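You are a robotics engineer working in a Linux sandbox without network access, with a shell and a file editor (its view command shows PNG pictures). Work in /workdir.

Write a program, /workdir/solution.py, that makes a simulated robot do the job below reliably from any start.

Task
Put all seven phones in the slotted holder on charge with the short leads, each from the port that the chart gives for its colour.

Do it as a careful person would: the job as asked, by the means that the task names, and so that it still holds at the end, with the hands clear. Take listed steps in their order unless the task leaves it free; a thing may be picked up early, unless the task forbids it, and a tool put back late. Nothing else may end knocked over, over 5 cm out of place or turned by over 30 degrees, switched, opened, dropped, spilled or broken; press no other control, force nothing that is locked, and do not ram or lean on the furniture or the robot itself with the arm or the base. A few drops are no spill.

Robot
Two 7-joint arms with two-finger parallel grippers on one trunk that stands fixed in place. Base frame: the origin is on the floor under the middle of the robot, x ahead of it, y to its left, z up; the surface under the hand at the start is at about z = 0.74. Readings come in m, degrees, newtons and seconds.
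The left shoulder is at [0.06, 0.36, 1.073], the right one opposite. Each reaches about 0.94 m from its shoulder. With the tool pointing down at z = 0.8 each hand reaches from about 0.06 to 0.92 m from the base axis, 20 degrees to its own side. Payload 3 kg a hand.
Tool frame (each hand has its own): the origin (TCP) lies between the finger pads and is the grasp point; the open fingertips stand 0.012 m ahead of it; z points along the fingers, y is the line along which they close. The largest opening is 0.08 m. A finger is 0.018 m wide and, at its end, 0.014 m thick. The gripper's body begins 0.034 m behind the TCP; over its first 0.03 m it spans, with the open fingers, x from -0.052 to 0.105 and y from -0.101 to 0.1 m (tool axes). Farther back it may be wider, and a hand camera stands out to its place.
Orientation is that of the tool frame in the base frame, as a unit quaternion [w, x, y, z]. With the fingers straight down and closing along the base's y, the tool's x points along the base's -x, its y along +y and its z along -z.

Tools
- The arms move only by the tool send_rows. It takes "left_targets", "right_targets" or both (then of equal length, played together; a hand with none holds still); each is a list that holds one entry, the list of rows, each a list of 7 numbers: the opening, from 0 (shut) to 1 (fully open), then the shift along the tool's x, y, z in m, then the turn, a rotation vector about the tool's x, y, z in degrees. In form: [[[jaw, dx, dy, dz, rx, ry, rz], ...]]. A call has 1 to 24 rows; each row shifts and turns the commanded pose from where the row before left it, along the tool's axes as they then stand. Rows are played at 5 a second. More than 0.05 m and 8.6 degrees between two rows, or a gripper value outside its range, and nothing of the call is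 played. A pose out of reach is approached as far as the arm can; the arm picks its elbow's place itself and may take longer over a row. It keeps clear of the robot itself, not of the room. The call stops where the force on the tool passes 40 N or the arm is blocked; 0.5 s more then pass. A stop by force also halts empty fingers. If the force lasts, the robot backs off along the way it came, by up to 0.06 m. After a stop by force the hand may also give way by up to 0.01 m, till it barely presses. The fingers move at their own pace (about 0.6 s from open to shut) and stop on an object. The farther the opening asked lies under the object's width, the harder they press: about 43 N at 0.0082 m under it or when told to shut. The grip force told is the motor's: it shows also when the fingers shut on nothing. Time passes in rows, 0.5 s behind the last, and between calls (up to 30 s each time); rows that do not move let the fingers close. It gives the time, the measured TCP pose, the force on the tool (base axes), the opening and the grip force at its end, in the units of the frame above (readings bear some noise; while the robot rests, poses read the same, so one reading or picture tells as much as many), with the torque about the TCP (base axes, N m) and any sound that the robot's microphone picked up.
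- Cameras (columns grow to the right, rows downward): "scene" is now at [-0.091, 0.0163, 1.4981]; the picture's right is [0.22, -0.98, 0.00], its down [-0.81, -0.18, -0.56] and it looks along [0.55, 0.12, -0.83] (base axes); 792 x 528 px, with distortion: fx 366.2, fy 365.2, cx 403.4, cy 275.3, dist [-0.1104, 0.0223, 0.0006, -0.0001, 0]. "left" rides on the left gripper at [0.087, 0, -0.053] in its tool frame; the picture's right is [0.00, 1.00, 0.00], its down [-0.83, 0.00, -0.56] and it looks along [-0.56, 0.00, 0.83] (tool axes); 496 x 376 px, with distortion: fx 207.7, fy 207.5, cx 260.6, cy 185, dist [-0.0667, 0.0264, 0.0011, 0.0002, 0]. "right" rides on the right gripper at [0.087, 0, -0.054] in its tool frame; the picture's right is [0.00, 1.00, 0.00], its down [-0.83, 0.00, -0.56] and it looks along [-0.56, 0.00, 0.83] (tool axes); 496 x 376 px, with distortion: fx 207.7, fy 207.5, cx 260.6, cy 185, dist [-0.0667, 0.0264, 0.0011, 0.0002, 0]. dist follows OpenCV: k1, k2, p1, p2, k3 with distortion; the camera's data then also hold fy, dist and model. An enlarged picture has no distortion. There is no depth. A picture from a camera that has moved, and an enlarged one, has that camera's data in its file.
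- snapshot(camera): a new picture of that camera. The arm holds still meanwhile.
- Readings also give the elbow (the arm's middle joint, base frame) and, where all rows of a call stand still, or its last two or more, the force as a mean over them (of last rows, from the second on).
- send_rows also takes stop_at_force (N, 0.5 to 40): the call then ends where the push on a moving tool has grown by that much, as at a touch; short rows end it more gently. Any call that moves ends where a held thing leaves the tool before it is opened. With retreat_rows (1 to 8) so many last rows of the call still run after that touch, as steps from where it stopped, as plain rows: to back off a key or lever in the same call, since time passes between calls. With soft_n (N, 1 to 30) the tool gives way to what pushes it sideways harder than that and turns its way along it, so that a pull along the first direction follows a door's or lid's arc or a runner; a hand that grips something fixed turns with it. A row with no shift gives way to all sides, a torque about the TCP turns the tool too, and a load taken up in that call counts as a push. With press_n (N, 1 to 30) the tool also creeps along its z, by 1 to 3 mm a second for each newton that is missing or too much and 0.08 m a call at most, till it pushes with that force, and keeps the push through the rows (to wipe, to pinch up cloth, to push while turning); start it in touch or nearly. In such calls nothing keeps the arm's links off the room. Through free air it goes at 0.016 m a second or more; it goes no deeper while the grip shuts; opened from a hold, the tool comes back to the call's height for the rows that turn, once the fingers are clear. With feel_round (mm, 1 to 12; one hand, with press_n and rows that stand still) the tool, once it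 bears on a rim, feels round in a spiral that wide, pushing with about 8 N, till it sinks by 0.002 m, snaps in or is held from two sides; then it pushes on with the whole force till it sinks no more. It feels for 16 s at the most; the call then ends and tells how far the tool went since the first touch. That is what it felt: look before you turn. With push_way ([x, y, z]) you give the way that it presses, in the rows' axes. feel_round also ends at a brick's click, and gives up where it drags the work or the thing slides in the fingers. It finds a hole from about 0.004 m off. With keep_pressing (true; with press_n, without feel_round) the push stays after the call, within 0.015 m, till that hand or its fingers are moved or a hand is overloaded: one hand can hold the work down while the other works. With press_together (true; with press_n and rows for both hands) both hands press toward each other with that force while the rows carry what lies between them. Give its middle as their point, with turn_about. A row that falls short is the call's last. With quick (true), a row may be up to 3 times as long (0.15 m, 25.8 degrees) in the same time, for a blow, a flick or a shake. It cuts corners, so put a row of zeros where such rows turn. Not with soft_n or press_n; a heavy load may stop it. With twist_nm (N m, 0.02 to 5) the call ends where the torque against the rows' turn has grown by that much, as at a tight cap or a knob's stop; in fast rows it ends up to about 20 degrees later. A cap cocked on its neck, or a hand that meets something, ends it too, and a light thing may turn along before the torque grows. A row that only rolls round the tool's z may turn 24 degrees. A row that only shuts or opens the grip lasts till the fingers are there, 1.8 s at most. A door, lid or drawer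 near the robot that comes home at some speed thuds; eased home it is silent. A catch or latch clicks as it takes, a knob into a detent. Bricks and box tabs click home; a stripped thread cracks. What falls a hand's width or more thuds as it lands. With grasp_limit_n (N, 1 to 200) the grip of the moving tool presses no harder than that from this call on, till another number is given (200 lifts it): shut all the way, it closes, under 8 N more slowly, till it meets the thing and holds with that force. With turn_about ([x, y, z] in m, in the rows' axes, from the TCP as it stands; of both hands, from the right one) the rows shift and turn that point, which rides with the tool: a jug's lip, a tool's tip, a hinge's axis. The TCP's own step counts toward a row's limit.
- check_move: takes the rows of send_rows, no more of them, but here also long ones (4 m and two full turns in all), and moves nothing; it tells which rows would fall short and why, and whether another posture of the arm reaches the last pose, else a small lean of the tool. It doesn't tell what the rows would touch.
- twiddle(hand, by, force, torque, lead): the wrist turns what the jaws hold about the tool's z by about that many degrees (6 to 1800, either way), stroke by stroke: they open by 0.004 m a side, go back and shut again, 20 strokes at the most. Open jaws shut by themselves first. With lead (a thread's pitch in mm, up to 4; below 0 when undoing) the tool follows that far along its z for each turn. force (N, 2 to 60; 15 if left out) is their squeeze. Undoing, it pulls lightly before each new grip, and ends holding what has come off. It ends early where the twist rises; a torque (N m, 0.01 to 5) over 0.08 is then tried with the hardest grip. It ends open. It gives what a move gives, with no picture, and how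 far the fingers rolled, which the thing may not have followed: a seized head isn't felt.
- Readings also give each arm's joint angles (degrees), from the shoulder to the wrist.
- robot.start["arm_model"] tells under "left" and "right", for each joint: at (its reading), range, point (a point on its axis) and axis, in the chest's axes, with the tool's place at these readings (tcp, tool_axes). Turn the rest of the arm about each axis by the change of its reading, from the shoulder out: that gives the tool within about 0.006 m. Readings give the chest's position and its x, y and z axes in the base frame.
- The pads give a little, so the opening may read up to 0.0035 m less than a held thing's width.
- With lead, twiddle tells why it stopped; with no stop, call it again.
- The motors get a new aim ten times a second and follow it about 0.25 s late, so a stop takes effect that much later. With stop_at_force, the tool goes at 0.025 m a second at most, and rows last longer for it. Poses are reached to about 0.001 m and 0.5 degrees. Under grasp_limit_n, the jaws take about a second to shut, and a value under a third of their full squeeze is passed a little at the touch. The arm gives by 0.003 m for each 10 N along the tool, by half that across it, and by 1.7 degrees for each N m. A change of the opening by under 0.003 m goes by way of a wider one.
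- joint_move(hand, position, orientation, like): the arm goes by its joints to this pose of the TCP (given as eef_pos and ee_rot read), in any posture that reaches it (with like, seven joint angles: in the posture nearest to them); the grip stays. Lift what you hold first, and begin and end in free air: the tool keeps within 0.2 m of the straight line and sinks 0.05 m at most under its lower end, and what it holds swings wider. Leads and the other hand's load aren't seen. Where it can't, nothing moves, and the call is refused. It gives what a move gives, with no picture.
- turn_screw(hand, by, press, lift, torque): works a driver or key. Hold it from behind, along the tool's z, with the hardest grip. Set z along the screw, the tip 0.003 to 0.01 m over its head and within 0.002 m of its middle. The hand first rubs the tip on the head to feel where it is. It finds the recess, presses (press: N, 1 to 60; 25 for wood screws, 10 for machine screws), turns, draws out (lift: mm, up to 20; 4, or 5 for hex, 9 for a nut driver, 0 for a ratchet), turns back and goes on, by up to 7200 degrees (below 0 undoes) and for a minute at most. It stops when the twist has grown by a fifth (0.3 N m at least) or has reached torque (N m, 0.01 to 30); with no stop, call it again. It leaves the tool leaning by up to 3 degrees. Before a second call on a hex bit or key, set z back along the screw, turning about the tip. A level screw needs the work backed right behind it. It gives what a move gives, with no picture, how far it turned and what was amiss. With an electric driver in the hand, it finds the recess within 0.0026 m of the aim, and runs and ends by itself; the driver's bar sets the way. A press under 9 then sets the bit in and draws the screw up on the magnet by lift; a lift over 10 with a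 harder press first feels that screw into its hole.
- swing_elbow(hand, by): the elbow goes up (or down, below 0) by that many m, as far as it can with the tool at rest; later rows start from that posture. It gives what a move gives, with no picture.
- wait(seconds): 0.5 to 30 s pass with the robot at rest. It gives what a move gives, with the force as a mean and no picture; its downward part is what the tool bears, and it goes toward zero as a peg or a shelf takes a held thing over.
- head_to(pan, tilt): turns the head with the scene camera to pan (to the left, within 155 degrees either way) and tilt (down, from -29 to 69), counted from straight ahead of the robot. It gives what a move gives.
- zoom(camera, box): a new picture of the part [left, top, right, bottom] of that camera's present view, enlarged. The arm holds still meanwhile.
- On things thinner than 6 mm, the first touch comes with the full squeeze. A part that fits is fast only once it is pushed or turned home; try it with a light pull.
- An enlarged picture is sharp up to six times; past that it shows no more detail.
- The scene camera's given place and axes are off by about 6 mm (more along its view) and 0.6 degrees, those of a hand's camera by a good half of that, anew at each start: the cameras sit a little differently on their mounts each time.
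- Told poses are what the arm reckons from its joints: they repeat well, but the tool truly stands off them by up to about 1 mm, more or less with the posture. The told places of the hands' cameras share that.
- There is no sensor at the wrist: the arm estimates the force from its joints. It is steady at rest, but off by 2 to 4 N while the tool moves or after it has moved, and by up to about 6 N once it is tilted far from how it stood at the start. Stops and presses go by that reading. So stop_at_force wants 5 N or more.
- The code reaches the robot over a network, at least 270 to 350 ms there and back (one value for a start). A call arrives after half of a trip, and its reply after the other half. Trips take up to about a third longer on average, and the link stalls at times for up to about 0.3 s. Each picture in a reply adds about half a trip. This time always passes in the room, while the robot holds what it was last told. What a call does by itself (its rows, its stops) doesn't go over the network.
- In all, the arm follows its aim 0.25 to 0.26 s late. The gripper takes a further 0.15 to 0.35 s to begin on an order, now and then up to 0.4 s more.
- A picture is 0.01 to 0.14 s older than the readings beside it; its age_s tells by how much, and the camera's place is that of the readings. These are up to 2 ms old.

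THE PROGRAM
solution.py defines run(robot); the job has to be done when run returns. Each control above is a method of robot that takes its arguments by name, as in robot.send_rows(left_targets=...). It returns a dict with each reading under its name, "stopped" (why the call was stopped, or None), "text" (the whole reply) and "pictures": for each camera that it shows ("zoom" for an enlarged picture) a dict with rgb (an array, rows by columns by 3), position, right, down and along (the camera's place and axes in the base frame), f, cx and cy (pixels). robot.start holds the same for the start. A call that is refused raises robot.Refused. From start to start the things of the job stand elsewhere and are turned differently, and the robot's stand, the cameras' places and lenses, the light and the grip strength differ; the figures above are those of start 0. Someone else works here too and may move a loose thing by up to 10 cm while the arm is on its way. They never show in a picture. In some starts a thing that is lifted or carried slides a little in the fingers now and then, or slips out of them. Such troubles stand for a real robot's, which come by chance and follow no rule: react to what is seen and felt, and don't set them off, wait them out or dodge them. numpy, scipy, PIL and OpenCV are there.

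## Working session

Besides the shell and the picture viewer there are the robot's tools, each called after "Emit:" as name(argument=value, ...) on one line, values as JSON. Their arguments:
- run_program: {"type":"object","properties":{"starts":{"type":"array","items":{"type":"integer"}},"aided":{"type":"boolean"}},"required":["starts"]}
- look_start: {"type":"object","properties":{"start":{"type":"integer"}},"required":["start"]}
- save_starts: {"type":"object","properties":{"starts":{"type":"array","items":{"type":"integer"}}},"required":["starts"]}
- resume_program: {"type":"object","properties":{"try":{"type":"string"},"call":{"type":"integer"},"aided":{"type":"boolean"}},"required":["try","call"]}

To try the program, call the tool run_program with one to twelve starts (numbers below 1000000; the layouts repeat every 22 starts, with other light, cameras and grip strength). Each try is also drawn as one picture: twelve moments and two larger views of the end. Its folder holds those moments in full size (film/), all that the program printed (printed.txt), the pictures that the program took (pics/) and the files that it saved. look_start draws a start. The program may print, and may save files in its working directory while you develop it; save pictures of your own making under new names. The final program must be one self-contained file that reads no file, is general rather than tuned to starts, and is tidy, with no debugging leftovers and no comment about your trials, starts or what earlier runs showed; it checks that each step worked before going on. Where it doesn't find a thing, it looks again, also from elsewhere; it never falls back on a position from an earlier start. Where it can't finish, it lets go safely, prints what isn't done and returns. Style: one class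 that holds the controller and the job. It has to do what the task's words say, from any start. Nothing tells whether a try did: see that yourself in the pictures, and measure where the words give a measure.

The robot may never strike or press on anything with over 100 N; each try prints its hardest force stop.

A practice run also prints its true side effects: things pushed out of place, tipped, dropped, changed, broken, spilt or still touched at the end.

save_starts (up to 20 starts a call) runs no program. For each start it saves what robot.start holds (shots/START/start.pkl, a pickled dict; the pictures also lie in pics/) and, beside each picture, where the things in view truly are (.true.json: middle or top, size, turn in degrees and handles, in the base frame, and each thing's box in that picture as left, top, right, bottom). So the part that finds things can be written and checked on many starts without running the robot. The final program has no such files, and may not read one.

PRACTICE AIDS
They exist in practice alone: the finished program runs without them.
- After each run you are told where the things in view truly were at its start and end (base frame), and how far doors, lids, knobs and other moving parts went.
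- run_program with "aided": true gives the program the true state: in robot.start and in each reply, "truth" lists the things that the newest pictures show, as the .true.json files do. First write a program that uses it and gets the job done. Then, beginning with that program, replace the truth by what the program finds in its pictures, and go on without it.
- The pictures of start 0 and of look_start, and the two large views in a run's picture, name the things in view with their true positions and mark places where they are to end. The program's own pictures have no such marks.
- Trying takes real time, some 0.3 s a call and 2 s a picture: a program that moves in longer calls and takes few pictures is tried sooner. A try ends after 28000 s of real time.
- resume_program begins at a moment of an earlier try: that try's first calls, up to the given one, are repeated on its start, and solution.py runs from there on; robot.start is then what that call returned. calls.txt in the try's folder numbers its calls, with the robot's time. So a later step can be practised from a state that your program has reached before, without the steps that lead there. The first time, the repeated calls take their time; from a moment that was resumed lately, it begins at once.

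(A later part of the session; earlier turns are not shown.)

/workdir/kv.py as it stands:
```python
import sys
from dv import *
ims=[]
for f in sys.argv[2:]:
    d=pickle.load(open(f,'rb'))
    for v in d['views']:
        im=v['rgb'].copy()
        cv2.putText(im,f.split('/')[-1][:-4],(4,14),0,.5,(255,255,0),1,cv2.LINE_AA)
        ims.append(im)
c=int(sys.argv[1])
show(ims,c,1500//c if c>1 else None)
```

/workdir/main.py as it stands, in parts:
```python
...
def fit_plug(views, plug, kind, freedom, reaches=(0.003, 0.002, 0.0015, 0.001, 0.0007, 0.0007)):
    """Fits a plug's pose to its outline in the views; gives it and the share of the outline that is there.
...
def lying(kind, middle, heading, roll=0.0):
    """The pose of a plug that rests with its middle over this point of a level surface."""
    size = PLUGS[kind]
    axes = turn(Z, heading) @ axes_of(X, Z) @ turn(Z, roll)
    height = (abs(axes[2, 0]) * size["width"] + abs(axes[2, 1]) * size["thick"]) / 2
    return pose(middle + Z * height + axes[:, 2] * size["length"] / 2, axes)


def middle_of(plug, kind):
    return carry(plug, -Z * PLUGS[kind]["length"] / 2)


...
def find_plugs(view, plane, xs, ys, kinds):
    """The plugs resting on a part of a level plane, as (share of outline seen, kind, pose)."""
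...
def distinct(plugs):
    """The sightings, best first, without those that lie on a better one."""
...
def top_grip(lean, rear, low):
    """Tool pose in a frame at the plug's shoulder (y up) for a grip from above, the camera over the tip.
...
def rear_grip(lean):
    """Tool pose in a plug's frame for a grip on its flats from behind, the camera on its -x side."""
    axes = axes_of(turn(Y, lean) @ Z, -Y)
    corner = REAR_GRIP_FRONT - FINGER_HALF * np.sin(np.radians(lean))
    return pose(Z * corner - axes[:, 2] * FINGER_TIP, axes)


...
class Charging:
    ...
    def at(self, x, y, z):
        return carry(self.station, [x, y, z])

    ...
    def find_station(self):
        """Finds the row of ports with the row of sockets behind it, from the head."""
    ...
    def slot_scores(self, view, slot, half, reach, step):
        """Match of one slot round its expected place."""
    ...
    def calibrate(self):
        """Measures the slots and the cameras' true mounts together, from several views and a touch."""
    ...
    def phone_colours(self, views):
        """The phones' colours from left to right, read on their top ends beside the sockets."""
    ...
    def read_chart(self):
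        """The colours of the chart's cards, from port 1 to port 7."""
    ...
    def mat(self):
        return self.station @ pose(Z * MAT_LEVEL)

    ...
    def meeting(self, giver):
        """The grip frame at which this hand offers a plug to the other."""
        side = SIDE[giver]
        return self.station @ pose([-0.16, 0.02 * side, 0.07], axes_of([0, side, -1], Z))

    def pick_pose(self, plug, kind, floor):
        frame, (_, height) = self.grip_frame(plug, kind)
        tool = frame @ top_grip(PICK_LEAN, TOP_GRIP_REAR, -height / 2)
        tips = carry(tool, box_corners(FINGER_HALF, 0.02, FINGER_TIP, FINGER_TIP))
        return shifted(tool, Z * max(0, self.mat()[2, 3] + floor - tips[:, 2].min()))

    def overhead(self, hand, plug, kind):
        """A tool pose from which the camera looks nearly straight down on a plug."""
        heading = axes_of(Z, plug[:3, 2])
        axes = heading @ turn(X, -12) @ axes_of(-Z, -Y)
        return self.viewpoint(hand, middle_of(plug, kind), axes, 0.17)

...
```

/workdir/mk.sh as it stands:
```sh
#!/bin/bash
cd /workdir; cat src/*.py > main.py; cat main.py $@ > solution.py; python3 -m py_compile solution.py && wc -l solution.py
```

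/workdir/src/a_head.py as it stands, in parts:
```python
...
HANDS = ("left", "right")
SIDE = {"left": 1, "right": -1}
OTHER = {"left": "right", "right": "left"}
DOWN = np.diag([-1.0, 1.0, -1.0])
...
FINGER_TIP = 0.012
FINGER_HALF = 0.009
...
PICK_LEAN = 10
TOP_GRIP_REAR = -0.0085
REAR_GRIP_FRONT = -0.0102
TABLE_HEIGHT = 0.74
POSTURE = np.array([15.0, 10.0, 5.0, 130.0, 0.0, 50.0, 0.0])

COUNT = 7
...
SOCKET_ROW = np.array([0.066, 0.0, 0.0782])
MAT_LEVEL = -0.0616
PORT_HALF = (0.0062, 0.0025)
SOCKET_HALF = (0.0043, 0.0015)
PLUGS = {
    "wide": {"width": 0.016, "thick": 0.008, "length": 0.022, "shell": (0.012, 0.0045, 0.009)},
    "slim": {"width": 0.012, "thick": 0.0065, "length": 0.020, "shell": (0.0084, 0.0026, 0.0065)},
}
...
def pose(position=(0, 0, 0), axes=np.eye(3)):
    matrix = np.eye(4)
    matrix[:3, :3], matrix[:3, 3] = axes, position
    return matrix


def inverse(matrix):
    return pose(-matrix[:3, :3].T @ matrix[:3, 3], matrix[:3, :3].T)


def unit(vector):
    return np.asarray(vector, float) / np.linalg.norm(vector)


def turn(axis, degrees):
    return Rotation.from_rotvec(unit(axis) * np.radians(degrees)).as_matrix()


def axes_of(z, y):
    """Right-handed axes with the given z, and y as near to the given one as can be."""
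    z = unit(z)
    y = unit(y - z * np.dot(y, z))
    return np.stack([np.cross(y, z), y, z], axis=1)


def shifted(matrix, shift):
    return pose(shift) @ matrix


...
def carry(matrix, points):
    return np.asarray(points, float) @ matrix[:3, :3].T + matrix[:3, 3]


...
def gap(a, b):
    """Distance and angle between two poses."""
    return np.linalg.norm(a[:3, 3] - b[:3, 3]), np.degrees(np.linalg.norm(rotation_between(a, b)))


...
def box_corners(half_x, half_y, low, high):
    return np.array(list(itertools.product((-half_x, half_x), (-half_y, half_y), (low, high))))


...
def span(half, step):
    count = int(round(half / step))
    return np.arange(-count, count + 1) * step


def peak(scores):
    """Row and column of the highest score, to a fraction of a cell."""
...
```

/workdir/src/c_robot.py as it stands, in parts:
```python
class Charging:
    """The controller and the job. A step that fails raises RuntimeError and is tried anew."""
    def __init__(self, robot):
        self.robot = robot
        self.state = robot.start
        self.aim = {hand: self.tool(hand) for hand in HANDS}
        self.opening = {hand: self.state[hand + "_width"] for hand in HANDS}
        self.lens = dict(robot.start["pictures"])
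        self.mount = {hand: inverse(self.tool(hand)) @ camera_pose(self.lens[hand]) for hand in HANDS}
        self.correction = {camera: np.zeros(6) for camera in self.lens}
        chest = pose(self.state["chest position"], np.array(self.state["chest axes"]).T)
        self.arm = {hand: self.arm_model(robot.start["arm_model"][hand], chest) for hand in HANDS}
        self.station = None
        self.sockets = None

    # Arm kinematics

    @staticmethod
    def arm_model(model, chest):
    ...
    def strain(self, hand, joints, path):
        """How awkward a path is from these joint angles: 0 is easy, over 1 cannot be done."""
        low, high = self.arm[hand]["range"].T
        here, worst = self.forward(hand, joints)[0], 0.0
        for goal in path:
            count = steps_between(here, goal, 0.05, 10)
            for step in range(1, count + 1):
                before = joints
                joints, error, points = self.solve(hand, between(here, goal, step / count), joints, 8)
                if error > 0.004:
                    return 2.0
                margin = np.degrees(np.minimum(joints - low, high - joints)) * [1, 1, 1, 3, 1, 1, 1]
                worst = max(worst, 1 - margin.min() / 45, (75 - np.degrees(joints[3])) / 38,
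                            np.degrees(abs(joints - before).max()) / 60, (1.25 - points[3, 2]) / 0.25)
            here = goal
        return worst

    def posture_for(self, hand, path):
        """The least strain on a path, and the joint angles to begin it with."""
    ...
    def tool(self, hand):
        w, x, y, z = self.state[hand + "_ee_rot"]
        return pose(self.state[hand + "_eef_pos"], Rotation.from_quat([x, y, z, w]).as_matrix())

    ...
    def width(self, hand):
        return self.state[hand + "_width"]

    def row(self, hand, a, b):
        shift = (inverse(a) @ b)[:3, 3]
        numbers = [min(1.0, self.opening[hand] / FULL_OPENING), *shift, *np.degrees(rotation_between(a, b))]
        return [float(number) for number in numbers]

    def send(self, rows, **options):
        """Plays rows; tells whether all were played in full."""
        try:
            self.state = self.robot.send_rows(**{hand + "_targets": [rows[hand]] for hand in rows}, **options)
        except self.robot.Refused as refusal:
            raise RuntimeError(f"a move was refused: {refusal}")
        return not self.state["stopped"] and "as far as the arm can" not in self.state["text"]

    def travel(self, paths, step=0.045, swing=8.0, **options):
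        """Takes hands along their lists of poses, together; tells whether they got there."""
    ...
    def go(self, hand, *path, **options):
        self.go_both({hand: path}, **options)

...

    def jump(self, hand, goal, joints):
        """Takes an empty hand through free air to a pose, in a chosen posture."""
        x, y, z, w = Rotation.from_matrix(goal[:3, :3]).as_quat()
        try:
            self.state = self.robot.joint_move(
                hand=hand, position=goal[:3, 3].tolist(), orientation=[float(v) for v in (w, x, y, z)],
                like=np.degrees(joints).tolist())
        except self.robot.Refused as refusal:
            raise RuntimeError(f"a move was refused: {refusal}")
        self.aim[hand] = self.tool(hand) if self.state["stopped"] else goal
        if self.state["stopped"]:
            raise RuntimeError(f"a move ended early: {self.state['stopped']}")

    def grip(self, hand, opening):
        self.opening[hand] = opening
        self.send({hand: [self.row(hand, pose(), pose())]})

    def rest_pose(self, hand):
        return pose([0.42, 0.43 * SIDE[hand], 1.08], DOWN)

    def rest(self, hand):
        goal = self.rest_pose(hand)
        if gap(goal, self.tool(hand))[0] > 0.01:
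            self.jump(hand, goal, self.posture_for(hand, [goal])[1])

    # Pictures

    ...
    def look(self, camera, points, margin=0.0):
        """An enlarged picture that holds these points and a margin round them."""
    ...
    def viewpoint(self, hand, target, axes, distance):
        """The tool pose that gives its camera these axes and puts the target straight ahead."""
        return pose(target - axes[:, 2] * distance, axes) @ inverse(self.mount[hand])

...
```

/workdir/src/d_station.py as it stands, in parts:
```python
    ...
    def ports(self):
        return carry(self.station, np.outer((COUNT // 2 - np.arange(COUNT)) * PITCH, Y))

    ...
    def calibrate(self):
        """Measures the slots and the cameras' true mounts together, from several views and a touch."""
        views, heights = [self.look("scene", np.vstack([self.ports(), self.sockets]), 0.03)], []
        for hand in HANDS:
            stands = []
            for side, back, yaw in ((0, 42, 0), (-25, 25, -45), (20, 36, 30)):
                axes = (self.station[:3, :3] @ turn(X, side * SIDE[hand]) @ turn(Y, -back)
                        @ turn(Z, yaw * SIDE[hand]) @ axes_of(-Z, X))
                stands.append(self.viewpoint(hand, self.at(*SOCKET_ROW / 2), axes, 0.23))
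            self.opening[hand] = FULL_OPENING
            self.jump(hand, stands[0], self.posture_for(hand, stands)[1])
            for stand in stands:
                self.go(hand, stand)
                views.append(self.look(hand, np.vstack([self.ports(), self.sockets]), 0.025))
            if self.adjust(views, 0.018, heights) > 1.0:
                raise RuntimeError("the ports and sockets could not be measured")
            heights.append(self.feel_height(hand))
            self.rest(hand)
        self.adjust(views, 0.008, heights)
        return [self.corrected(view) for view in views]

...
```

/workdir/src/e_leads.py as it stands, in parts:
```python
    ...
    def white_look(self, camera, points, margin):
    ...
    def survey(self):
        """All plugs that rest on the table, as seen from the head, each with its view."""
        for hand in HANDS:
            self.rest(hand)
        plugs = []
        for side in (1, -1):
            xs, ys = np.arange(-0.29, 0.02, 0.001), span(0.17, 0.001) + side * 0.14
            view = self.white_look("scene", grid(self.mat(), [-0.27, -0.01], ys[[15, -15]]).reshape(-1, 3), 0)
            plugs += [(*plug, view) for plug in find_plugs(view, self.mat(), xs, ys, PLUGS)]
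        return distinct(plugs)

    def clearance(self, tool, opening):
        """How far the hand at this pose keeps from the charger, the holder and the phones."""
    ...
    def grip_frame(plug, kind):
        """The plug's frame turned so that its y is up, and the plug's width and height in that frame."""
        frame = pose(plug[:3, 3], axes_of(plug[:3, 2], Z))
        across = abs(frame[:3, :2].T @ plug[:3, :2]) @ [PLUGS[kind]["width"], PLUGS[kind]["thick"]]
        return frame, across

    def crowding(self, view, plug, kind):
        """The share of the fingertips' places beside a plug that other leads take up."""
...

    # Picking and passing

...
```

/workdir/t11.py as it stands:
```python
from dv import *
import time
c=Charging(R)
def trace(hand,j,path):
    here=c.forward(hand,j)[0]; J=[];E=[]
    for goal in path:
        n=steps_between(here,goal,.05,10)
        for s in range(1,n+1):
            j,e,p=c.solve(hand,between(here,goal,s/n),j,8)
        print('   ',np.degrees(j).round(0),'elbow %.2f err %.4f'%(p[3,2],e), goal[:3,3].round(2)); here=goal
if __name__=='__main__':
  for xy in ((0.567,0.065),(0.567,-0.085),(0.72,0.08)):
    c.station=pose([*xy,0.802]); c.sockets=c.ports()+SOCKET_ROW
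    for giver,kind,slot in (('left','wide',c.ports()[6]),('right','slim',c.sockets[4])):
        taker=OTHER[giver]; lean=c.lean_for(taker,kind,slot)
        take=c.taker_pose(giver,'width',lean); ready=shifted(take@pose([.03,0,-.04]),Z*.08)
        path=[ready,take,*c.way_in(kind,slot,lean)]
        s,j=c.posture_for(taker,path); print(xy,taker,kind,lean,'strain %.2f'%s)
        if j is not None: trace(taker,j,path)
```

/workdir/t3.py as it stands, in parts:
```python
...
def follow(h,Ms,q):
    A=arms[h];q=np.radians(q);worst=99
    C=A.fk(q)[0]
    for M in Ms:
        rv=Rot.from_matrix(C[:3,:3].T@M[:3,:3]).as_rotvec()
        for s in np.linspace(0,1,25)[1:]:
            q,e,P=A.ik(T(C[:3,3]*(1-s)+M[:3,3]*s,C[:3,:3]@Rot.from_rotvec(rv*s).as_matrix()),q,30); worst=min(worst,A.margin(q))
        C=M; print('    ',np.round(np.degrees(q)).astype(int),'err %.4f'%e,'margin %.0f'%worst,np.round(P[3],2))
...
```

```bash
cd /workdir && cat > dev.py <<'E'

import pickle,time,traceback,re
np.set_printoptions(precision=4,suppress=True,linewidth=250,legacy='1.25')
_n=[0]; _c=[None]; _log=open('log.txt','w'); _calls=open('moves.txt','w')
def log(*a):
    if _c[0] is None: return
    print('%5.0f #%d'%(_c[0].state['t'],_c[0].robot.n),*a,file=_log,flush=True)
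def keep(name,views,*rest):
    _n[0]+=1; c=_c[0]
    vs=[{k:v for k,v in w.items() if k!='white'} for w in views]
    for v in vs: v['rgb']=cv2.imencode('.jpg',v['rgb'][:,:,::-1],[1,96])[1]
    pickle.dump(dict(views=vs,rest=rest,station=c.station,sockets=c.sockets,corr=c.correction,mount=c.mount,state={k:v for k,v in c.state.items() if k not in('pictures','arm_model')}),open('k%03d_%s.pkl'%(_n[0],name),'wb'))
class Spy:
    def __init__(s,r): s.r=r; s.n=0; s.start=r.start; s.Refused=r.Refused
    def __getattr__(s,name):
        f=getattr(s.r,name)
        def g(**k):
            s.n+=1
            try: o=f(**k)
            except Exception as e:
                print(s.n,name,'REFUSED',e,file=_calls,flush=True); raise
            if 'left_joint angles' in o:
                hs=[h for h in HANDS if h+'_targets' in k or k.get('hand')==h]
                heard=re.findall(r'heard[^\n]*',o['text'])
                print(s.n,'%.1f'%o['t'],name[:5],*['%s n%d p%s q%s F%s w%.4f'%(h[0],len(k.get(h+'_targets',[[]])[0]),np.round(o[h+'_eef_pos'],3).tolist(),np.round(o[h+'_joint angles']).astype(int).tolist(),o[h+'_wrist_force'],o[h+'_width']) for h in hs],(o['stopped'] or '')[:110],*heard,'FAR' if 'as far as the arm can' in o['text'] else '',file=_calls,flush=True)
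            return o
        return g
def run(robot):
    c=_c[0]=Charging(Spy(robot)); t0=time.time()
    try: c.run()
    except Exception as e:
        log(traceback.format_exc()[-900:]); print('EXC',repr(e)[:200])
    print('real time %.0f'%(time.time()-t0))
E
cat >> dv.py <<'E'
def load(f):
    d=pickle.load(open(f,'rb'))
    for v in d['views']:
        if v['rgb'].ndim<3: v['rgb']=cv2.imdecode(v['rgb'],1)[:,:,::-1].copy()
    return d
def ctl(d):
    c=Charging(R); c.station=d['station']; c.sockets=d['sockets']; c.state=d['state']; c.correction=d['corr']; c.mount=d['mount']; return c
E
sed -i "s/d=pickle.load(open(f,'rb'))/d=load(f)/" kv.py
python3 - <<'E'
import re
s=open('src/c_robot.py').read()
s=s.replace("""                            np.degrees(abs(joints - before).max()) / 60, (1.25 - points[3, 2]) / 0.25)""","""                            min(0.8, np.degrees(abs(joints - before).max()) / 70), (1.25 - points[3, 2]) / 0.25)""")
s=s.replace("""        self.sockets = None
""","""        self.sockets = None
        self.plugged = set()
        self.load = None
        self.bias = {hand: [np.zeros(3)] for hand in HANDS}
""")
s=s.replace("""    def jump(self, hand, goal, joints):
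        \"\"\"Takes an empty hand through free air to a pose, in a chosen posture.\"\"\"
        x, y, z, w""","""    def jump(self, hand, goal, *onward):
        \"\"\"Takes an empty hand through free air to a pose, in a posture that suits the poses to follow.\"\"\"
        strain, joints = self.posture_for(hand, [goal, *onward])
        if strain > 1:
            raise RuntimeError(f"the {hand} arm does not reach")
        x, y, z, w""")
s=s.replace("""    def rest_pose(self, hand):
        return pose([0.42, 0.43 * SIDE[hand], 1.08], DOWN)

    def rest(self, hand):
        goal = self.rest_pose(hand)
        if gap(goal, self.tool(hand))[0] > 0.01:
            self.jump(hand, goal, self.posture_for(hand, [goal])[1])
""","""    def rest(self, hand):
        middle = 0 if self.station is None else round(self.station[1, 3], 1)
        goal = pose([0.45, middle + 0.45 * SIDE[hand], 1.08], DOWN)
        if gap(goal, self.tool(hand))[0] > 0.01:
            self.jump(hand, goal)
""")
open('src/c_robot.py','w').write(s)
s=open('src/d_station.py').read()
s=s.replace("self.jump(hand, stands[0], self.posture_for(hand, stands)[1])","self.jump(hand, *stands)")
open('src/d_station.py','w').write(s)
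E
cat > t14.py <<'E'
from t11 import *
for xy,rel,head in (((0.567,-0.085),(-.205,-.19),171),((0.617,-0.035),(-.253,-.199),183),((0.567,0.11),(-.23,-.12),200),((0.567,0.11),(-.226,.155),93)):
    c.station=pose([*xy,0.802]); c.sockets=c.ports()+SOCKET_ROW
    for hand in HANDS:
        kind='slim'; plug=c.mat()@lying(kind,np.r_[rel,0],head)
        grasp=c.pick_pose(plug,kind,.001); offer=c.meeting(hand)@top_grip(PICK_LEAN,TOP_GRIP_REAR,-.003)
        path=[c.overhead(hand,plug,kind),grasp,shifted(grasp,Z*.1),offer]
        s,j=c.posture_for(hand,path); print(xy,rel,head,hand,'%.2f'%s)
        if j is not None: trace(hand,j,path)
E
./mk.sh dev.py; python3 t14.py
```

```text
1093 solution.py
(0.567, -0.085) (-0.205, -0.19) 171 left 0.93
    [ 71.  60. -20.  62.  35.  78.  36.] elbow 1.17 err 0.0001 [ 0.39 -0.28  0.83]
    [ 94.  56. -30.  92.  28.  35.  44.] elbow 1.19 err 0.0001 [ 0.35 -0.27  0.75]
    [ 98.  46. -36.  96.  24.  42.  45.] elbow 1.25 err 0.0000 [ 0.35 -0.27  0.85]
    [-27.  54.  57. 143. -41. -17. -39.] elbow 1.22 err 0.0002 [ 0.41 -0.06  0.88]
(0.567, -0.085) (-0.205, -0.19) 171 right 2.00
(0.617, -0.035) (-0.253, -0.199) 183 left 0.91
    [ 73.  49. -21.  82.  38.  68.  39.] elbow 1.22 err 0.0000 [ 0.39 -0.23  0.83]
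    [ 96.  53. -32. 100.  29.  33.  54.] elbow 1.21 err 0.0001 [ 0.35 -0.23  0.75]
    [101.  42. -39. 104.  24.  41.  55.] elbow 1.26 err 0.0000 [ 0.35 -0.23  0.85]
    [-43.  67.  62. 138. -64.  -0. -30.] elbow 1.16 err 0.0000 [ 0.46 -0.01  0.88]
(0.617, -0.035) (-0.253, -0.199) 183 right 0.90
    [ 65.  11. -44. 149.  20.  46.   0.] elbow 1.37 err 0.0000 [ 0.39 -0.23  0.83]
    [ 61.  25. -20. 150. 129.   2. -88.] elbow 1.33 err 0.0000 [ 0.35 -0.23  0.75]
    [ -20.   11.   57.  150.  136.  -21. -106.] elbow 1.38 err 0.0005 [ 0.35 -0.23  0.85]
    [ -45.   35.   72.  143.   77.   19. -145.] elbow 1.32 err 0.0001 [ 0.46 -0.06  0.88]
(0.567, 0.11) (-0.23, -0.12) 200 left 2.00
(0.567, 0.11) (-0.23, -0.12) 200 right 0.94
    [ 78.  24. -30. 128.  27.  55.   7.] elbow 1.33 err 0.0005 [ 0.36 -0.    0.83]
    [ 78.  28. -13. 147.  46.  -2.   0.] elbow 1.32 err 0.0007 [ 0.33 -0.01  0.75]
    [120.  13. -61. 154.  22.  13.  20.] elbow 1.37 err 0.0001 [ 0.33 -0.01  0.85]
    [-26.  58.  65. 144.  -7. -17. -68.] elbow 1.21 err 0.0000 [0.41 0.08 0.88]
(0.567, 0.11) (-0.226, 0.155) 93 left 0.99
    [ 21.  -1.   7. 163. -35.  35. -27.] elbow 1.39 err 0.0001 [0.34 0.24 0.83]
    [ -9.  20.   6. 169. -42. -12. -49.] elbow 1.34 err 0.0003 [0.34 0.28 0.75]
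    [-114.   27.  106.  174.  -49.   22.  -46.] elbow 1.36 err 0.0006 [0.34 0.28 0.85]
    [-76.  63.  69. 161. -35.   7. -70.] elbow 1.19 err 0.0001 [0.41 0.14 0.88]
(0.567, 0.11) (-0.226, 0.155) 93 right 2.00
```

```bash
cd /workdir && python3 - <<'E'
s=open('src/e_leads.py').read()
head=s[:s.index("    # Picking and passing")]
body='''    # Picking and laying

    def plug_frame(self, side, place, pitch=0):
        """A grip frame over the mat with its tip to one side, dipped by the pitch."""
        return self.mat() @ pose(place, axes_of(turn(X, -side * pitch) @ Y * side, Z))

    def meeting(self, giver):
        """The grip frame at which this hand offers a plug to the other."""
        return self.plug_frame(SIDE[giver], [-0.15, 0.02 * SIDE[giver], 0.14], 45)

    def pick_pose(self, plug, kind):
        frame, (_, height) = self.grip_frame(plug, kind)
        tool = frame @ top_grip(PICK_LEAN, TOP_GRIP_REAR, -height / 2)
        tips = carry(tool, box_corners(FINGER_HALF, 0.02, FINGER_TIP, FINGER_TIP))
        return shifted(tool, Z * max(0, self.mat()[2, 3] + 0.001 - tips[:, 2].min()))

    def overhead(self, hand, plug, kind):
        """A tool pose from which the camera looks nearly straight down on a plug."""
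        axes = axes_of(Z, plug[:3, 2]) @ turn(X, -12) @ axes_of(-Z, -Y)
        return self.viewpoint(hand, middle_of(plug, kind), axes, 0.17)

    def pick_path(self, hand, plug, kind):
        grasp = self.pick_pose(plug, kind)
        offer = self.meeting(hand) @ top_grip(PICK_LEAN, TOP_GRIP_REAR, -0.003)
        return [self.overhead(hand, plug, kind), grasp, shifted(grasp, Z * 0.1), offer]

    def pick(self, hand, kind, plug):
        """Picks up the plug that was seen at this pose; gives its grip frame in the hand."""
        path = self.pick_path(hand, plug, kind)
        log("pick", hand, kind, self.local(plug), "strain %.2f" % self.posture_for(hand, path)[0], "clear %.3f" % self.clearance(path[1], 0.026))  # DBG
        self.jump(hand, *path)
        if not 0.045 < self.opening[hand] < 0.055:
            self.grip(hand, 0.05)
        middle = middle_of(plug, kind)
        top = self.white_look(hand, middle, 0.035)
        plane = pose([*middle[:2], self.mat()[2, 3]], self.station[:3, :3])
        near = [found for found in find_plugs(top, plane, span(0.04, 0.001), span(0.04, 0.001), [kind])
                if np.linalg.norm((middle_of(found[2], kind) - middle)[:2]) < 0.015]
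        if not near:
            keep("lost", [top], plug, kind)  # DBG
            raise RuntimeError(f"the {kind} plug is not where it was seen")
        plug = near[0][2]
        self.go(hand, shifted(self.pick_pose(plug, kind), Z * 0.035))
        front = self.white_look(hand, middle_of(plug, kind), 0.025)
        plug, share = self.fit_resting([top, front], plug, kind)
        log("  fit %.2f top %.2f" % (share, near[0][0]), self.local(plug), "crowd %.2f" % self.crowding(top, plug, kind))  # DBG
        keep("pick", [top, front], plug, kind)  # DBG
        frame, (across, _) = self.grip_frame(plug, kind)
        grasp = self.pick_pose(plug, kind)
        if share < 0.45 or self.clearance(grasp, across + 0.007) < 0.002:
            raise RuntimeError(f"the {kind} plug cannot be taken where it lies")
        self.opening[hand] = across + 0.007
        self.go(hand, shifted(grasp, Z * 0.025), shifted(grasp, Z * 0.01), step=0.01)
        self.travel({hand: [grasp]}, step=0.004, stop_at_force=7)
        self.grip(hand, 0)
        self.load = hand
        held = inverse(self.tool(hand)) @ frame
        log("  gripped", self.width(hand), (self.tool(hand) - grasp)[:3, 3] * 1000, self.state["stopped"])  # DBG
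        self.go(hand, shifted(self.aim[hand], Z * 0.05))
        if not self.holding(hand, kind):
            raise RuntimeError(f"the {kind} plug is not in the fingers")
        held[1, 3] = 0
        return pose(held[:3, 3], axes_of(held[:3, 2] * [1, 0, 1], held[:3, 1] * [1, 0, 1]))

    @staticmethod
    def fit_resting(views, plug, kind):
        """The best fit to a plug's outlines, from guesses at several rolls and heights."""
        fits = []
        for roll, lift in itertools.product((0, 45, 90, 135), (0, 0.005, 0.011)):
            sight = unit(views[0]["pose"][:3, 3] - plug[:3, 3])
            guess = shifted(plug, sight * lift) @ pose(axes=turn(Z, roll))
            fits.append(fit_plug(views, guess, kind, (0.005, 0.005, 0.005, 15, 15, 30)))
        return max(fits, key=lambda fit: fit[1])

    def holding(self, hand, kind):
        """Across which of its sizes the hand holds a plug, by its opening; None if it holds none."""
        for size in ("width", "thick"):
            if -0.0022 < self.width(hand) - PLUGS[kind][size] < 0.0003:
                return size
        return None

    def lay_out(self, hand, held, reach, height):
        """Lifts the lead clear, then lays it out along the front of the mat, free end first."""
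        side = SIDE[hand]
        places = ([LAY_LINE, -0.12 * side, 0.39], [LAY_LINE, -0.11 * side, 0.33], [LAY_LINE, reach * side, height])
        up, *down = (self.plug_frame(side, place) @ inverse(held) for place in places)
        self.go(hand, shifted(self.aim[hand], Z * 0.1), up, step=0.035)
        self.go(hand, *down, step=0.03)

    def put_down(self, hand):
        """Sets whatever the hand holds down on the front of the mat."""
        tool = self.tool(hand)
        place = self.at(LAY_LINE + 0.02, 0.1 * SIDE[hand], MAT_LEVEL + 0.04)
        low = pose(place, axes_of(-Z, tool[:3, 1]))
        self.travel({hand: [shifted(tool, Z * 0.04), shifted(low, Z * max(0.05, tool[2, 3] - place[2])), low]})

    # Passing from hand to hand

    def taker_pose(self, giver, across, lean):
        """Where the other hand takes the offered plug by its flats."""
        roll = 90 if across == "thick" else 90 + 90 * SIDE[giver]
        return self.meeting(giver) @ pose(axes=turn(Z, roll)) @ rear_grip(lean)

    def pass_over(self, giver, kind, held, lean, onward):
        """Passes the plug to the other hand, which then holds it by its flats from behind."""
        taker, across = OTHER[giver], self.holding(giver, kind)
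        if not across:
            raise RuntimeError(f"the {kind} plug is not in the fingers")
        offer = self.meeting(giver) @ inverse(held)
        take = self.taker_pose(giver, across, lean if across == "width" else 10)
        final = self.taker_pose(giver, "width", lean)
        ready = shifted(take @ pose([0.03, 0, -0.04]), Z * 0.08)
        log("  pass", across, "lean", lean, inverse(held)[:3, 3])  # DBG
        self.go(giver, shifted(self.aim[giver], Z * max(0, offer[2, 3] - 0.03 - self.aim[giver][2, 3])), offer)
        self.jump(taker, ready, take, final, *onward)
        self.opening[taker] = 0.03
        self.go(taker, take @ pose([0.025, 0, -0.01]))
        self.go(taker, take, step=0.008)
        self.take_over(taker, kind)
        if across == "thick":
            self.go(taker, self.taker_pose(giver, "width", 10))
            self.centre(giver, kind, lean)

    def take_over(self, taker, kind):
        giver = OTHER[taker]
        self.grip(taker, 0)
        log("  taken", self.width(giver), self.width(taker), self.state[taker + "_wrist_force"])  # DBG
        if self.holding(taker, kind) != "thick":
            keep("nottaken", [self.look(h, self.meeting(giver)[:3, 3], 0.03) for h in ("left", "right", "scene")])  # DBG
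            raise RuntimeError(f"the {kind} plug was not taken over")
        self.load = taker
        self.grip(giver, 0.03)
        self.go(giver, self.aim[giver] @ pose([0.01, 0, -0.06]))

    def centre(self, giver, kind, lean):
        """Squares the plug: the giver takes it across its width, and the other hand takes it anew."""
        taker, offer = OTHER[giver], self.meeting(giver) @ top_grip(PICK_LEAN, TOP_GRIP_REAR, -0.006)
        self.go(giver, offer @ pose([0.002, 0, -0.02]))
        self.go(giver, offer, step=0.008)
        self.grip(giver, 0)
        log("  centre", self.width(giver), self.state[giver + "_wrist_force"])  # DBG
        if self.holding(giver, kind) != "width":
            raise RuntimeError(f"the {kind} plug was not taken back")
        self.load = giver
        self.grip(taker, 0.02)
        self.go(taker, self.taker_pose(giver, "width", lean))
        self.take_over(taker, kind)

    # Plugging in

    def seated_pose(self, slot, lean):
        return pose(slot, self.station[:3, :3] @ axes_of(-Z, -Y)) @ rear_grip(lean)

    def way_in(self, kind, slot, lean):
        seated = self.seated_pose(slot, lean)
        shifts = {"wide": ([-0.08, 0, 0.05], [-0.02, 0, 0.026], [0, 0, 0.021]),
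                  "slim": ([-0.16, 0, 0.07], [-0.02, 0, 0.04], [0, 0, 0.016])}[kind]
        return [shifted(seated, self.station[:3, :3] @ shift) for shift in shifts] + [seated]

    def lean_for(self, hand, kind, slot):
        """The least lean of the hand with which it reaches a slot at ease."""
        leans = (20, 28, 36) if kind == "wide" else (12, 20, 28, 36, 42)
        strains = [self.posture_for(hand, self.way_in(kind, slot, lean))[0] + lean / 100 for lean in leans]
        return leans[int(np.argmin(strains))]

    def sight_slot(self, hand, kind, slot):
        """Where the hand's camera sees a slot, and how well."""
        view, step = self.look(hand, slot + Z * 0.012, 0.025), 0.0002
        scores = self.slot_scores(view, slot, PORT_HALF if kind == "wide" else SOCKET_HALF, 0.006, step)
        keep("hover", [view], slot)  # DBG
        return slot + self.station[:3, :2] @ (peak(scores) - len(scores) // 2) * step, scores.max()

    def push_home(self, hand, kind, slot, lean):
        *way, _ = self.way_in(kind, slot, lean)
        self.go(hand, *way)
        for attempt in range(3):
            seen, score = self.sight_slot(hand, kind, slot)
            seated = self.seated_pose(seen if score > 0.6 else slot, lean)
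            self.go(hand, shifted(seated, Z * (PLUGS[kind]["shell"][2] + 0.004)), step=0.01)
            self.travel({hand: [shifted(seated, Z * -0.004)]}, step=0.003, stop_at_force=8)
            log("  seen %.2f" % score, (seen - slot) * 1000, "touch", (self.tool(hand) - seated)[:3, 3] * 1000, "snap" in self.state["text"])  # DBG
            if "snap" not in self.state["text"]:
                down = (self.tool(hand)[:3, :3].T @ -Z).tolist()
                self.send({hand: [self.row(hand, pose(), pose())] * 3}, press_n=15, feel_round=4, push_way=down)
                self.aim[hand] = self.tool(hand)
                log("  felt", (self.tool(hand) - seated)[:3, 3] * 1000, "snap" in self.state["text"], (self.state["stopped"] or "")[30:110])  # DBG
            keep("seated", [self.look(hand, slot + Z * 0.012, 0.025)])  # DBG
            if "snap" in self.state["text"]:
                self.load = None
                self.grip(hand, 0.016)
                self.travel({hand: [self.aim[hand] @ pose([0, 0, -0.025]), shifted(way[0], Z * 0.03)]})
                return
            self.go(hand, way[-1], step=0.01)
            if not self.holding(hand, kind):
                break
        raise RuntimeError(f"the {kind} plug did not go in")

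    def plug_in(self, giver, kind, held, slot):
        taker = OTHER[giver]
        lean = self.lean_for(taker, kind, slot)
        self.pass_over(giver, kind, held, lean, self.way_in(kind, slot, lean))
        self.go(giver, shifted(self.aim[giver], [0, 0.12 * SIDE[giver], 0.08]))
        self.rest(giver)
        self.push_home(taker, kind, slot, lean)

    def local(self, plug):  # DBG
        p = inverse(self.station) @ plug  # DBG
        return "[%.0f %.0f %.1f] head %.0f pitch %.0f roll %.0f" % (*(p[:2, 3] * 1000), (p[2, 3] - MAT_LEVEL) * 1000, np.degrees(np.arctan2(p[1, 2], p[0, 2])), np.degrees(np.arcsin(p[2, 2])), (np.degrees(np.arctan2(p[2, 0], p[2, 1])) + 90) % 180 - 90)  # DBG

    # The job

    def hardship(self, found):
        """How hard a sighted plug is to pick up."""
        share, kind, plug, view = found
        blocked = self.clearance(self.pick_pose(plug, kind), 0.026) < 0.005
        failures = sum(gap(plug, other)[0] < 0.01 for other in self.tried)
        return 2 * self.crowding(view, plug, kind) + 2 * max(0, 0.85 - share) + 5 * blocked + 0.5 * failures

    def plug_wide(self, port):
        """Takes the handiest lead and puts its wide plug into the port."""
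        for _ in range(3):
            self.before = plugs = self.survey()
            plugs = [found for found in plugs if found[0] > 0.55]
            if not plugs:
                raise RuntimeError("no free lead was found")
            _, kind, plug, _ = min(plugs, key=lambda found: self.hardship(found) + 0.8 * (found[1] == "slim")
                                   + 4 * found[2][0, 3])
            self.tried.append(plug)
            hand = "left" if kind == "wide" else "right"
            held = self.pick(hand, kind, plug)
            if kind == "wide":
                if carry(inverse(self.station), plug[:3, 3])[0] > LAY_LINE + 0.045:
                    self.lay_out(hand, held, 0.07, 0.14)
                self.plug_in(hand, kind, held, self.ports()[port])
                self.plugged.add(port)
                return
            self.lay_out(hand, held, 0.19, 0.012)
            self.load = None
            self.withdraw(hand)
        raise RuntimeError("no wide plug could be got at")

    def plug_slim(self, port, socket):
        """Finds the free end of the lead in the port and puts it into the phone."""
        plugs = self.survey()
        wides = [middle_of(found[2], "wide") for found in plugs if found[1] == "wide" and found[0] > 0.5]

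        def doubt(found):
            middle = middle_of(found[2], "slim")
            paired = any(abs(np.linalg.norm(middle - wide) - 0.367) < 0.008 for wide in wides)
            unmoved = any(old[1] == "slim" and gap(old[2], found[2])[0] < 0.004 for old in self.before)
            away = unit((middle - self.ports()[port])[:2]) @ found[2][:2, 2]
            return paired + 2 * unmoved + 2 * (1 - found[0]) + (1 - away) / 2
        slims = [found for found in plugs if found[1] == "slim" and found[0] > 0.5
                 and np.linalg.norm(found[2][:3, 3] - self.ports()[port]) < 0.33]
        log("  slims", [("%.2f" % doubt(p), "%.2f" % p[0], self.local(p[2])) for p in sorted(slims, key=doubt)[:3]])  # DBG
        if not slims or min(map(doubt, slims)) > 2:
            raise RuntimeError("the lead's free end was not found")
        plug = min(slims, key=doubt)[2]
        hand = min(HANDS, key=lambda hand: self.posture_for(hand, self.pick_path(hand, plug, "slim"))[0]
                   + 0.3 * (hand == "left"))
        self.plug_in(hand, "slim", self.pick(hand, "slim", plug), socket)

    def withdraw(self, hand):
        """Opens the fingers a little and draws the hand back and up."""
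        self.aim[hand] = self.tool(hand)
        if self.opening[hand] < 0.016:
            self.grip(hand, self.width(hand) + 0.01)
        if self.aim[hand][2, 3] < 1.0:
            back = self.aim[hand] @ pose([0, 0, -0.05])
            self.travel({hand: [back, shifted(back, [0, 0.03 * SIDE[hand], 0.07])]})

    def recover(self):
        """After a failed step: sets down what is held and clears the hands."""
        carrier, self.load = self.load, None
        for hand in sorted(HANDS, key=lambda hand: hand == carrier):
            self.aim[hand] = self.tool(hand)
            if hand == carrier and self.width(hand) > 0.003:
                self.put_down(hand)
            self.withdraw(hand)
            self.rest(hand)

    def connect(self, port, socket):
        for _ in range(5):
            try:
                if port not in self.plugged:
                    self.plug_wide(port)
                self.plug_slim(port, socket)
                return True
            except RuntimeError as trouble:
                log("TROUBLE", trouble)  # DBG
                keep("trouble", [self.look(h, self.tool(h)[:3, 3], 0.05) for h in HANDS] + [self.overview()])  # DBG
                self.recover()
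        return False

    def overview(self):  # DBG
        return self.look("scene", [self.at(x, y, z) for x, z in ((-0.27, -0.06), (0.07, 0.2)) for y in (-0.25, 0.25)])  # DBG

    def run(self):
        for hand in HANDS:
            self.rest(hand)
        self.find_station()
        phones = self.phone_colours(self.calibrate())
        chart = self.read_chart()
        log(self.station[:3, 3], "yaw %.2f" % np.degrees(self.station[1, 0]), [self.correction[c][:3] * 1000 for c in self.correction])  # DBG
        for port in range(COUNT - 1, -1, -1):
            log("PORT", port + 1)  # DBG
            if not self.connect(port, self.sockets[phones.index(chart[port])]):
                print(f"Not done: port {port + 1}")
                break
        self.recover()
        keep("end", [self.overview()])  # DBG
'''
head=head.replace("        return distinct(plugs)\n","        keep(\"survey\", [self.overview()] + list({id(p[3]): p[3] for p in plugs}.values()), [p[:3] for p in distinct(plugs)])  # DBG\n        return distinct(plugs)\n")
open('src/e_leads.py','w').write(head+body)
s=open('src/c_robot.py').read()
s=s.replace("        self.load = None\n","        self.load = None\n        self.tried = []\n        self.before = []\n")
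open('src/c_robot.py','w').write(s)
s=open('src/a_head.py').read()
s=s.replace("TABLE_HEIGHT = 0.74\n","TABLE_HEIGHT = 0.74\nLAY_LINE = -0.21\n")
open('src/a_head.py','w').write(s)
E
./mk.sh dev.py
```

```text
1212 solution.py
```

Emit:
run_program(starts=[0,2,3,5,10,13])

```text
start 0: the program ran to its end; ended at 333 s after 178 calls; force stops 1, the hardest at 40 N; side effects: none; picture: runs/012_start0/film.png
truly, at the start (base frame, m): short lead middle [0.355, 0.024, 0.742]; wide plug middle [0.347, 0.21, 0.744], turned 91.0 degrees; slim plug middle [0.363, -0.16, 0.743], turned 94.0 degrees; short lead middle [0.384, 0.09, 0.742]; wide plug middle [0.393, 0.276, 0.744], turned 86.0 degrees; slim plug middle [0.376, -0.093, 0.743], turned 88.0 degrees; short lead middle [0.402, 0.028, 0.742]; wide plug middle [0.407, 0.214, 0.744], turned 87.0 degrees; slim plug middle [0.396, -0.156, 0.743], turned 89.0 degrees; short lead middle [0.433, 0.086, 0.742]; wide plug middle [0.433, 0.272, 0.744], turned 88.0 degrees; slim plug middle [0.433, -0.098, 0.743], turned 93.0 degrees; short lead middle [0.458, 0.042, 0.742]; wide plug middle [0.458, 0.228, 0.744], turned 88.0 degrees; slim plug middle [0.458, -0.142, 0.743], turned 93.0 degrees; short lead middle [0.483, 0.086, 0.742]
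truly, at the end (base frame, m): short lead middle [0.508, -0.138, 0.759]; wide plug middle [0.589, -0.033, 0.806], turned 0.0 degrees; slim plug middle [0.34, -0.154, 0.747], turned -94.0 degrees; short lead middle [0.492, -0.115, 0.763]; wide plug middle [0.555, -0.025, 0.808], turned 46.0 degrees; slim plug middle [0.323, -0.143, 0.746], turned -91.0 degrees; short lead middle [0.462, -0.083, 0.749]; wide plug middle [0.38, -0.027, 0.748], turned 132.0 degrees; slim plug middle [0.367, -0.134, 0.747], turned -108.0 degrees; short lead middle [0.479, -0.136, 0.765]; wide plug middle [0.572, -0.02, 0.811], turned 16.0 degrees; slim plug middle [0.312, -0.168, 0.746], turned -96.0 degrees; short lead middle [0.458, 0.042, 0.742]; wide plug middle [0.458, 0.228, 0.744], turned 88.0 degrees; slim plug middle [0.458, -0.142, 0.743], turned 120.0 degrees; short lead middle [0.483, 0.086, 0.742]
Not done: port 7
real time 577

start 2: the program ran to its end; ended at 154 s after 88 calls; force stops 1, the hardest at 40 N; side effects: none; picture: runs/012_start2/film.png
truly, at the start (base frame, m): short lead middle [0.353, -0.129, 0.742]; wide plug middle [0.349, 0.057, 0.744], turned 89.0 degrees; slim plug middle [0.357, -0.312, 0.743], turned 92.0 degrees; short lead middle [0.367, -0.068, 0.742]; wide plug middle [0.359, 0.117, 0.744], turned 91.0 degrees; slim plug middle [0.375, -0.252, 0.743], turned 94.0 degrees; short lead middle [0.408, -0.108, 0.742]; wide plug middle [0.408, 0.078, 0.744], turned 88.0 degrees; slim plug middle [0.408, -0.292, 0.743], turned 93.0 degrees; short lead middle [0.433, -0.064, 0.742]; wide plug middle [0.433, 0.122, 0.744], turned 88.0 degrees; slim plug middle [0.433, -0.248, 0.743], turned 93.0 degrees; short lead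 middle [0.461, -0.123, 0.742]; wide plug middle [0.459, 0.063, 0.744], turned 89.0 degrees; slim plug middle [0.464, -0.306, 0.743], turned 92.0 degrees; short lead middle [0.48, -0.057, 0.742]
truly, at the end (base frame, m): short lead middle [0.352, -0.129, 0.742]; wide plug middle [0.349, 0.057, 0.744], turned 89.0 degrees; slim plug middle [0.356, -0.312, 0.743], turned 131.0 degrees; short lead middle [0.51, -0.266, 0.804]; wide plug middle [0.568, -0.199, 0.812], turned 89.0 degrees; slim plug middle [0.371, -0.264, 0.746], turned -101.0 degrees; short lead middle [0.408, -0.108, 0.742]; wide plug middle [0.408, 0.078, 0.744], turned 88.0 degrees; slim plug middle [0.408, -0.292, 0.743], turned 91.0 degrees; short lead middle [0.433, -0.064, 0.742]; wide plug middle [0.433, 0.122, 0.744], turned 88.0 degrees; slim plug middle [0.433, -0.248, 0.743], turned 96.0 degrees; short lead middle [0.461, -0.123, 0.742]; wide plug middle [0.459, 0.063, 0.744], turned 89.0 degrees; slim plug middle [0.464, -0.306, 0.743], turned 92.0 degrees; short lead middle [0.48, -0.057, 0.742]
Not done: port 7
real time 249

start 3: the program ran to its end; ended at 497 s after 269 calls; force stops 0; side effects: none; picture: runs/012_start3/film.png
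truly, at the start (base frame, m): short lead middle [0.39, -0.052, 0.742]; wide plug middle [0.386, 0.134, 0.744], turned 90.0 degrees; slim plug middle [0.394, -0.236, 0.743], turned 92.0 degrees; short lead middle [0.421, -0.015, 0.742]; wide plug middle [0.421, 0.171, 0.744], turned 88.0 degrees; slim plug middle [0.421, -0.198, 0.743], turned 94.0 degrees; short lead middle [0.442, -0.083, 0.742]; wide plug middle [0.451, 0.103, 0.744], turned 93.0 degrees; slim plug middle [0.432, -0.266, 0.743], turned 87.0 degrees; short lead middle [0.466, -0.013, 0.742]; wide plug middle [0.46, 0.173, 0.744], turned 88.0 degrees; slim plug middle [0.472, -0.196, 0.743], turned 92.0 degrees; short lead middle [0.51, -0.073, 0.742]; wide plug middle [0.506, 0.113, 0.744], turned 90.0 degrees; slim plug middle [0.515, -0.257, 0.743], turned 92.0 degrees; short lead middle [0.563, -0.002, 0.742]
truly, at the end (base frame, m): short lead middle [0.662, -0.108, 0.873]; wide plug middle [0.618, -0.149, 0.812], turned 90.0 degrees; slim plug middle [0.684, -0.072, 0.89], turned -90.0 degrees; short lead middle [0.679, -0.157, 0.862]; wide plug middle [0.618, -0.111, 0.812], turned 90.0 degrees; slim plug middle [0.685, -0.149, 0.891], turned -90.0 degrees; short lead middle [0.564, -0.181, 0.799]; wide plug middle [0.618, -0.073, 0.812], turned 90.0 degrees; slim plug middle [0.437, -0.271, 0.743], turned 27.0 degrees; short lead middle [0.583, -0.001, 0.853]; wide plug middle [0.516, 0.033, 0.747], turned 177.0 degrees; slim plug middle [0.685, 0.003, 0.89], turned -90.0 degrees; short lead middle [0.51, -0.073, 0.742]; wide plug middle [0.506, 0.113, 0.744], turned 90.0 degrees; slim plug middle [0.515, -0.257, 0.743], turned 83.0 degrees; short lead middle [0.559, -0.151, 0.799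]
Not done: port 4
real time 887

start 5: the program ran to its end; ended at 127 s after 81 calls; force stops 0; side effects: none; picture: runs/012_start5/film.png
truly, at the start (base frame, m): short lead middle [0.438, -0.116, 0.742]; wide plug middle [0.436, 0.07, 0.744], turned 89.0 degrees; slim plug middle [0.44, -0.3, 0.743], turned 92.0 degrees; short lead middle [0.483, -0.014, 0.742]; wide plug middle [0.483, 0.172, 0.744], turned 88.0 degrees; slim plug middle [0.483, -0.198, 0.743], turned 93.0 degrees; short lead middle [0.508, -0.058, 0.742]; wide plug middle [0.508, 0.128, 0.744], turned 88.0 degrees; slim plug middle [0.508, -0.242, 0.743], turned 93.0 degrees; short lead middle [0.531, -0.002, 0.742]; wide plug middle [0.529, 0.184, 0.744], turned 89.0 degrees; slim plug middle [0.533, -0.186, 0.743], turned 92.0 degrees; short lead middle [0.562, -0.061, 0.742]; wide plug middle [0.556, 0.125, 0.744], turned 81.0 degrees; slim plug middle [0.568, -0.245, 0.743], turned 92.0 degrees; short lead middle [0.57, -0.005, 0.742]
truly, at the end (base frame, m): short lead middle [0.438, -0.116, 0.742]; wide plug middle [0.436, 0.07, 0.744], turned 89.0 degrees; slim plug middle [0.44, -0.3, 0.743], turned 92.0 degrees; short lead middle [0.483, -0.014, 0.742]; wide plug middle [0.483, 0.172, 0.744], turned 88.0 degrees; slim plug middle [0.483, -0.198, 0.743], turned 93.0 degrees; short lead middle [0.508, -0.058, 0.742]; wide plug middle [0.508, 0.128, 0.744], turned 88.0 degrees; slim plug middle [0.508, -0.242, 0.743], turned 93.0 degrees; short lead middle [0.531, -0.002, 0.742]; wide plug middle [0.529, 0.184, 0.744], turned 89.0 degrees; slim plug middle [0.533, -0.186, 0.743], turned 92.0 degrees; short lead middle [0.562, -0.061, 0.742];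 wide plug middle [0.556, 0.125, 0.744], turned 81.0 degrees; slim plug middle [0.568, -0.245, 0.743], turned 92.0 degrees; short lead middle [0.57, -0.005, 0.742]
Not done: port 7
real time 178

start 10: the program ran to its end; ended at 382 s after 217 calls; force stops 0; side effects: none; picture: runs/012_start10/film.png
truly, at the start (base frame, m): short lead middle [0.491, -0.055, 0.742]; wide plug middle [0.486, 0.131, 0.744], turned 90.0 degrees; slim plug middle [0.495, -0.238, 0.743], turned 92.0 degrees; short lead middle [0.527, -0.004, 0.742]; wide plug middle [0.521, 0.182, 0.744], turned 90.0 degrees; slim plug middle [0.533, -0.187, 0.743], turned 93.0 degrees; short lead middle [0.564, -0.066, 0.742]; wide plug middle [0.555, 0.119, 0.744], turned 91.0 degrees; slim plug middle [0.574, -0.25, 0.743], turned 94.0 degrees; short lead middle [0.574, -0.009, 0.742]; wide plug middle [0.564, 0.177, 0.744], turned 91.0 degrees; slim plug middle [0.584, -0.193, 0.743], turned 94.0 degrees; short lead middle [0.608, -0.058, 0.742]; wide plug middle [0.608, 0.128, 0.744], turned 88.0 degrees; slim plug middle [0.608, -0.242, 0.743], turned 93.0 degrees; short lead middle [0.633, -0.014, 0.742]
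truly, at the end (base frame, m): short lead middle [0.746, -0.095, 0.884]; wide plug middle [0.718, -0.149, 0.812], turned 89.0 degrees; slim plug middle [0.785, -0.073, 0.89], turned -90.0 degrees; short lead middle [0.633, -0.135, 0.803]; wide plug middle [0.718, -0.111, 0.812], turned 90.0 degrees; slim plug middle [0.515, -0.123, 0.745], turned -29.0 degrees; short lead middle [0.564, -0.066, 0.742]; wide plug middle [0.555, 0.119, 0.744], turned 91.0 degrees; slim plug middle [0.574, -0.25, 0.743], turned 96.0 degrees; short lead middle [0.574, -0.009, 0.742]; wide plug middle [0.564, 0.177, 0.744], turned 92.0 degrees; slim plug middle [0.584, -0.193, 0.743], turned 95.0 degrees; short lead middle [0.608, -0.058, 0.742]; wide plug middle [0.608, 0.128, 0.744], turned 88.0 degrees; slim plug middle [0.608, -0.242, 0.743], turned 90.0 degrees; short lead middle [0.633, -0.014, 0.742]
Not done: port 6
real time 603

start 13: the program ran to its end; ended at 152 s after 88 calls; force stops 0; side effects: none; picture: runs/012_start13/film.png
truly, at the start (base frame, m): short lead middle [0.486, 0.063, 0.742]; wide plug middle [0.486, 0.248, 0.744], turned 88.0 degrees; slim plug middle [0.486, -0.121, 0.743], turned 91.0 degrees; short lead middle [0.52, 0.074, 0.742]; wide plug middle [0.519, 0.26, 0.744], turned 89.0 degrees; slim plug middle [0.521, -0.11, 0.743], turned 91.0 degrees; short lead middle [0.556, 0.031, 0.742]; wide plug middle [0.558, 0.217, 0.744], turned 88.0 degrees; slim plug middle [0.554, -0.153, 0.743], turned 91.0 degrees; short lead middle [0.582, 0.1, 0.742]; wide plug middle [0.578, 0.285, 0.744], turned 90.0 degrees; slim plug middle [0.586, -0.084, 0.743], turned 92.0 degrees; short lead middle [0.606, 0.036, 0.742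]; wide plug middle [0.598, 0.222, 0.744], turned 91.0 degrees; slim plug middle [0.615, -0.147, 0.743], turned 94.0 degrees; short lead middle [0.633, 0.086, 0.742]
truly, at the end (base frame, m): short lead middle [0.486, 0.063, 0.742]; wide plug middle [0.486, 0.248, 0.744], turned 88.0 degrees; slim plug middle [0.486, -0.121, 0.743], turned 31.0 degrees; short lead middle [0.654, -0.118, 0.802]; wide plug middle [0.718, -0.049, 0.812], turned 90.0 degrees; slim plug middle [0.51, -0.123, 0.746], turned -98.0 degrees; short lead middle [0.556, 0.031, 0.742]; wide plug middle [0.558, 0.217, 0.744], turned 88.0 degrees; slim plug middle [0.554, -0.153, 0.743], turned 90.0 degrees; short lead middle [0.582, 0.1, 0.742]; wide plug middle [0.578, 0.285, 0.744], turned 90.0 degrees; slim plug middle [0.586, -0.084, 0.743], turned 92.0 degrees; short lead middle [0.606, 0.036, 0.742]; wide plug middle [0.598, 0.222, 0.744], turned 91.0 degrees; slim plug middle [0.615, -0.147, 0.743], turned 94.0 degrees; short lead middle [0.633, 0.086, 0.742]
Not done: port 7
real time 239
```

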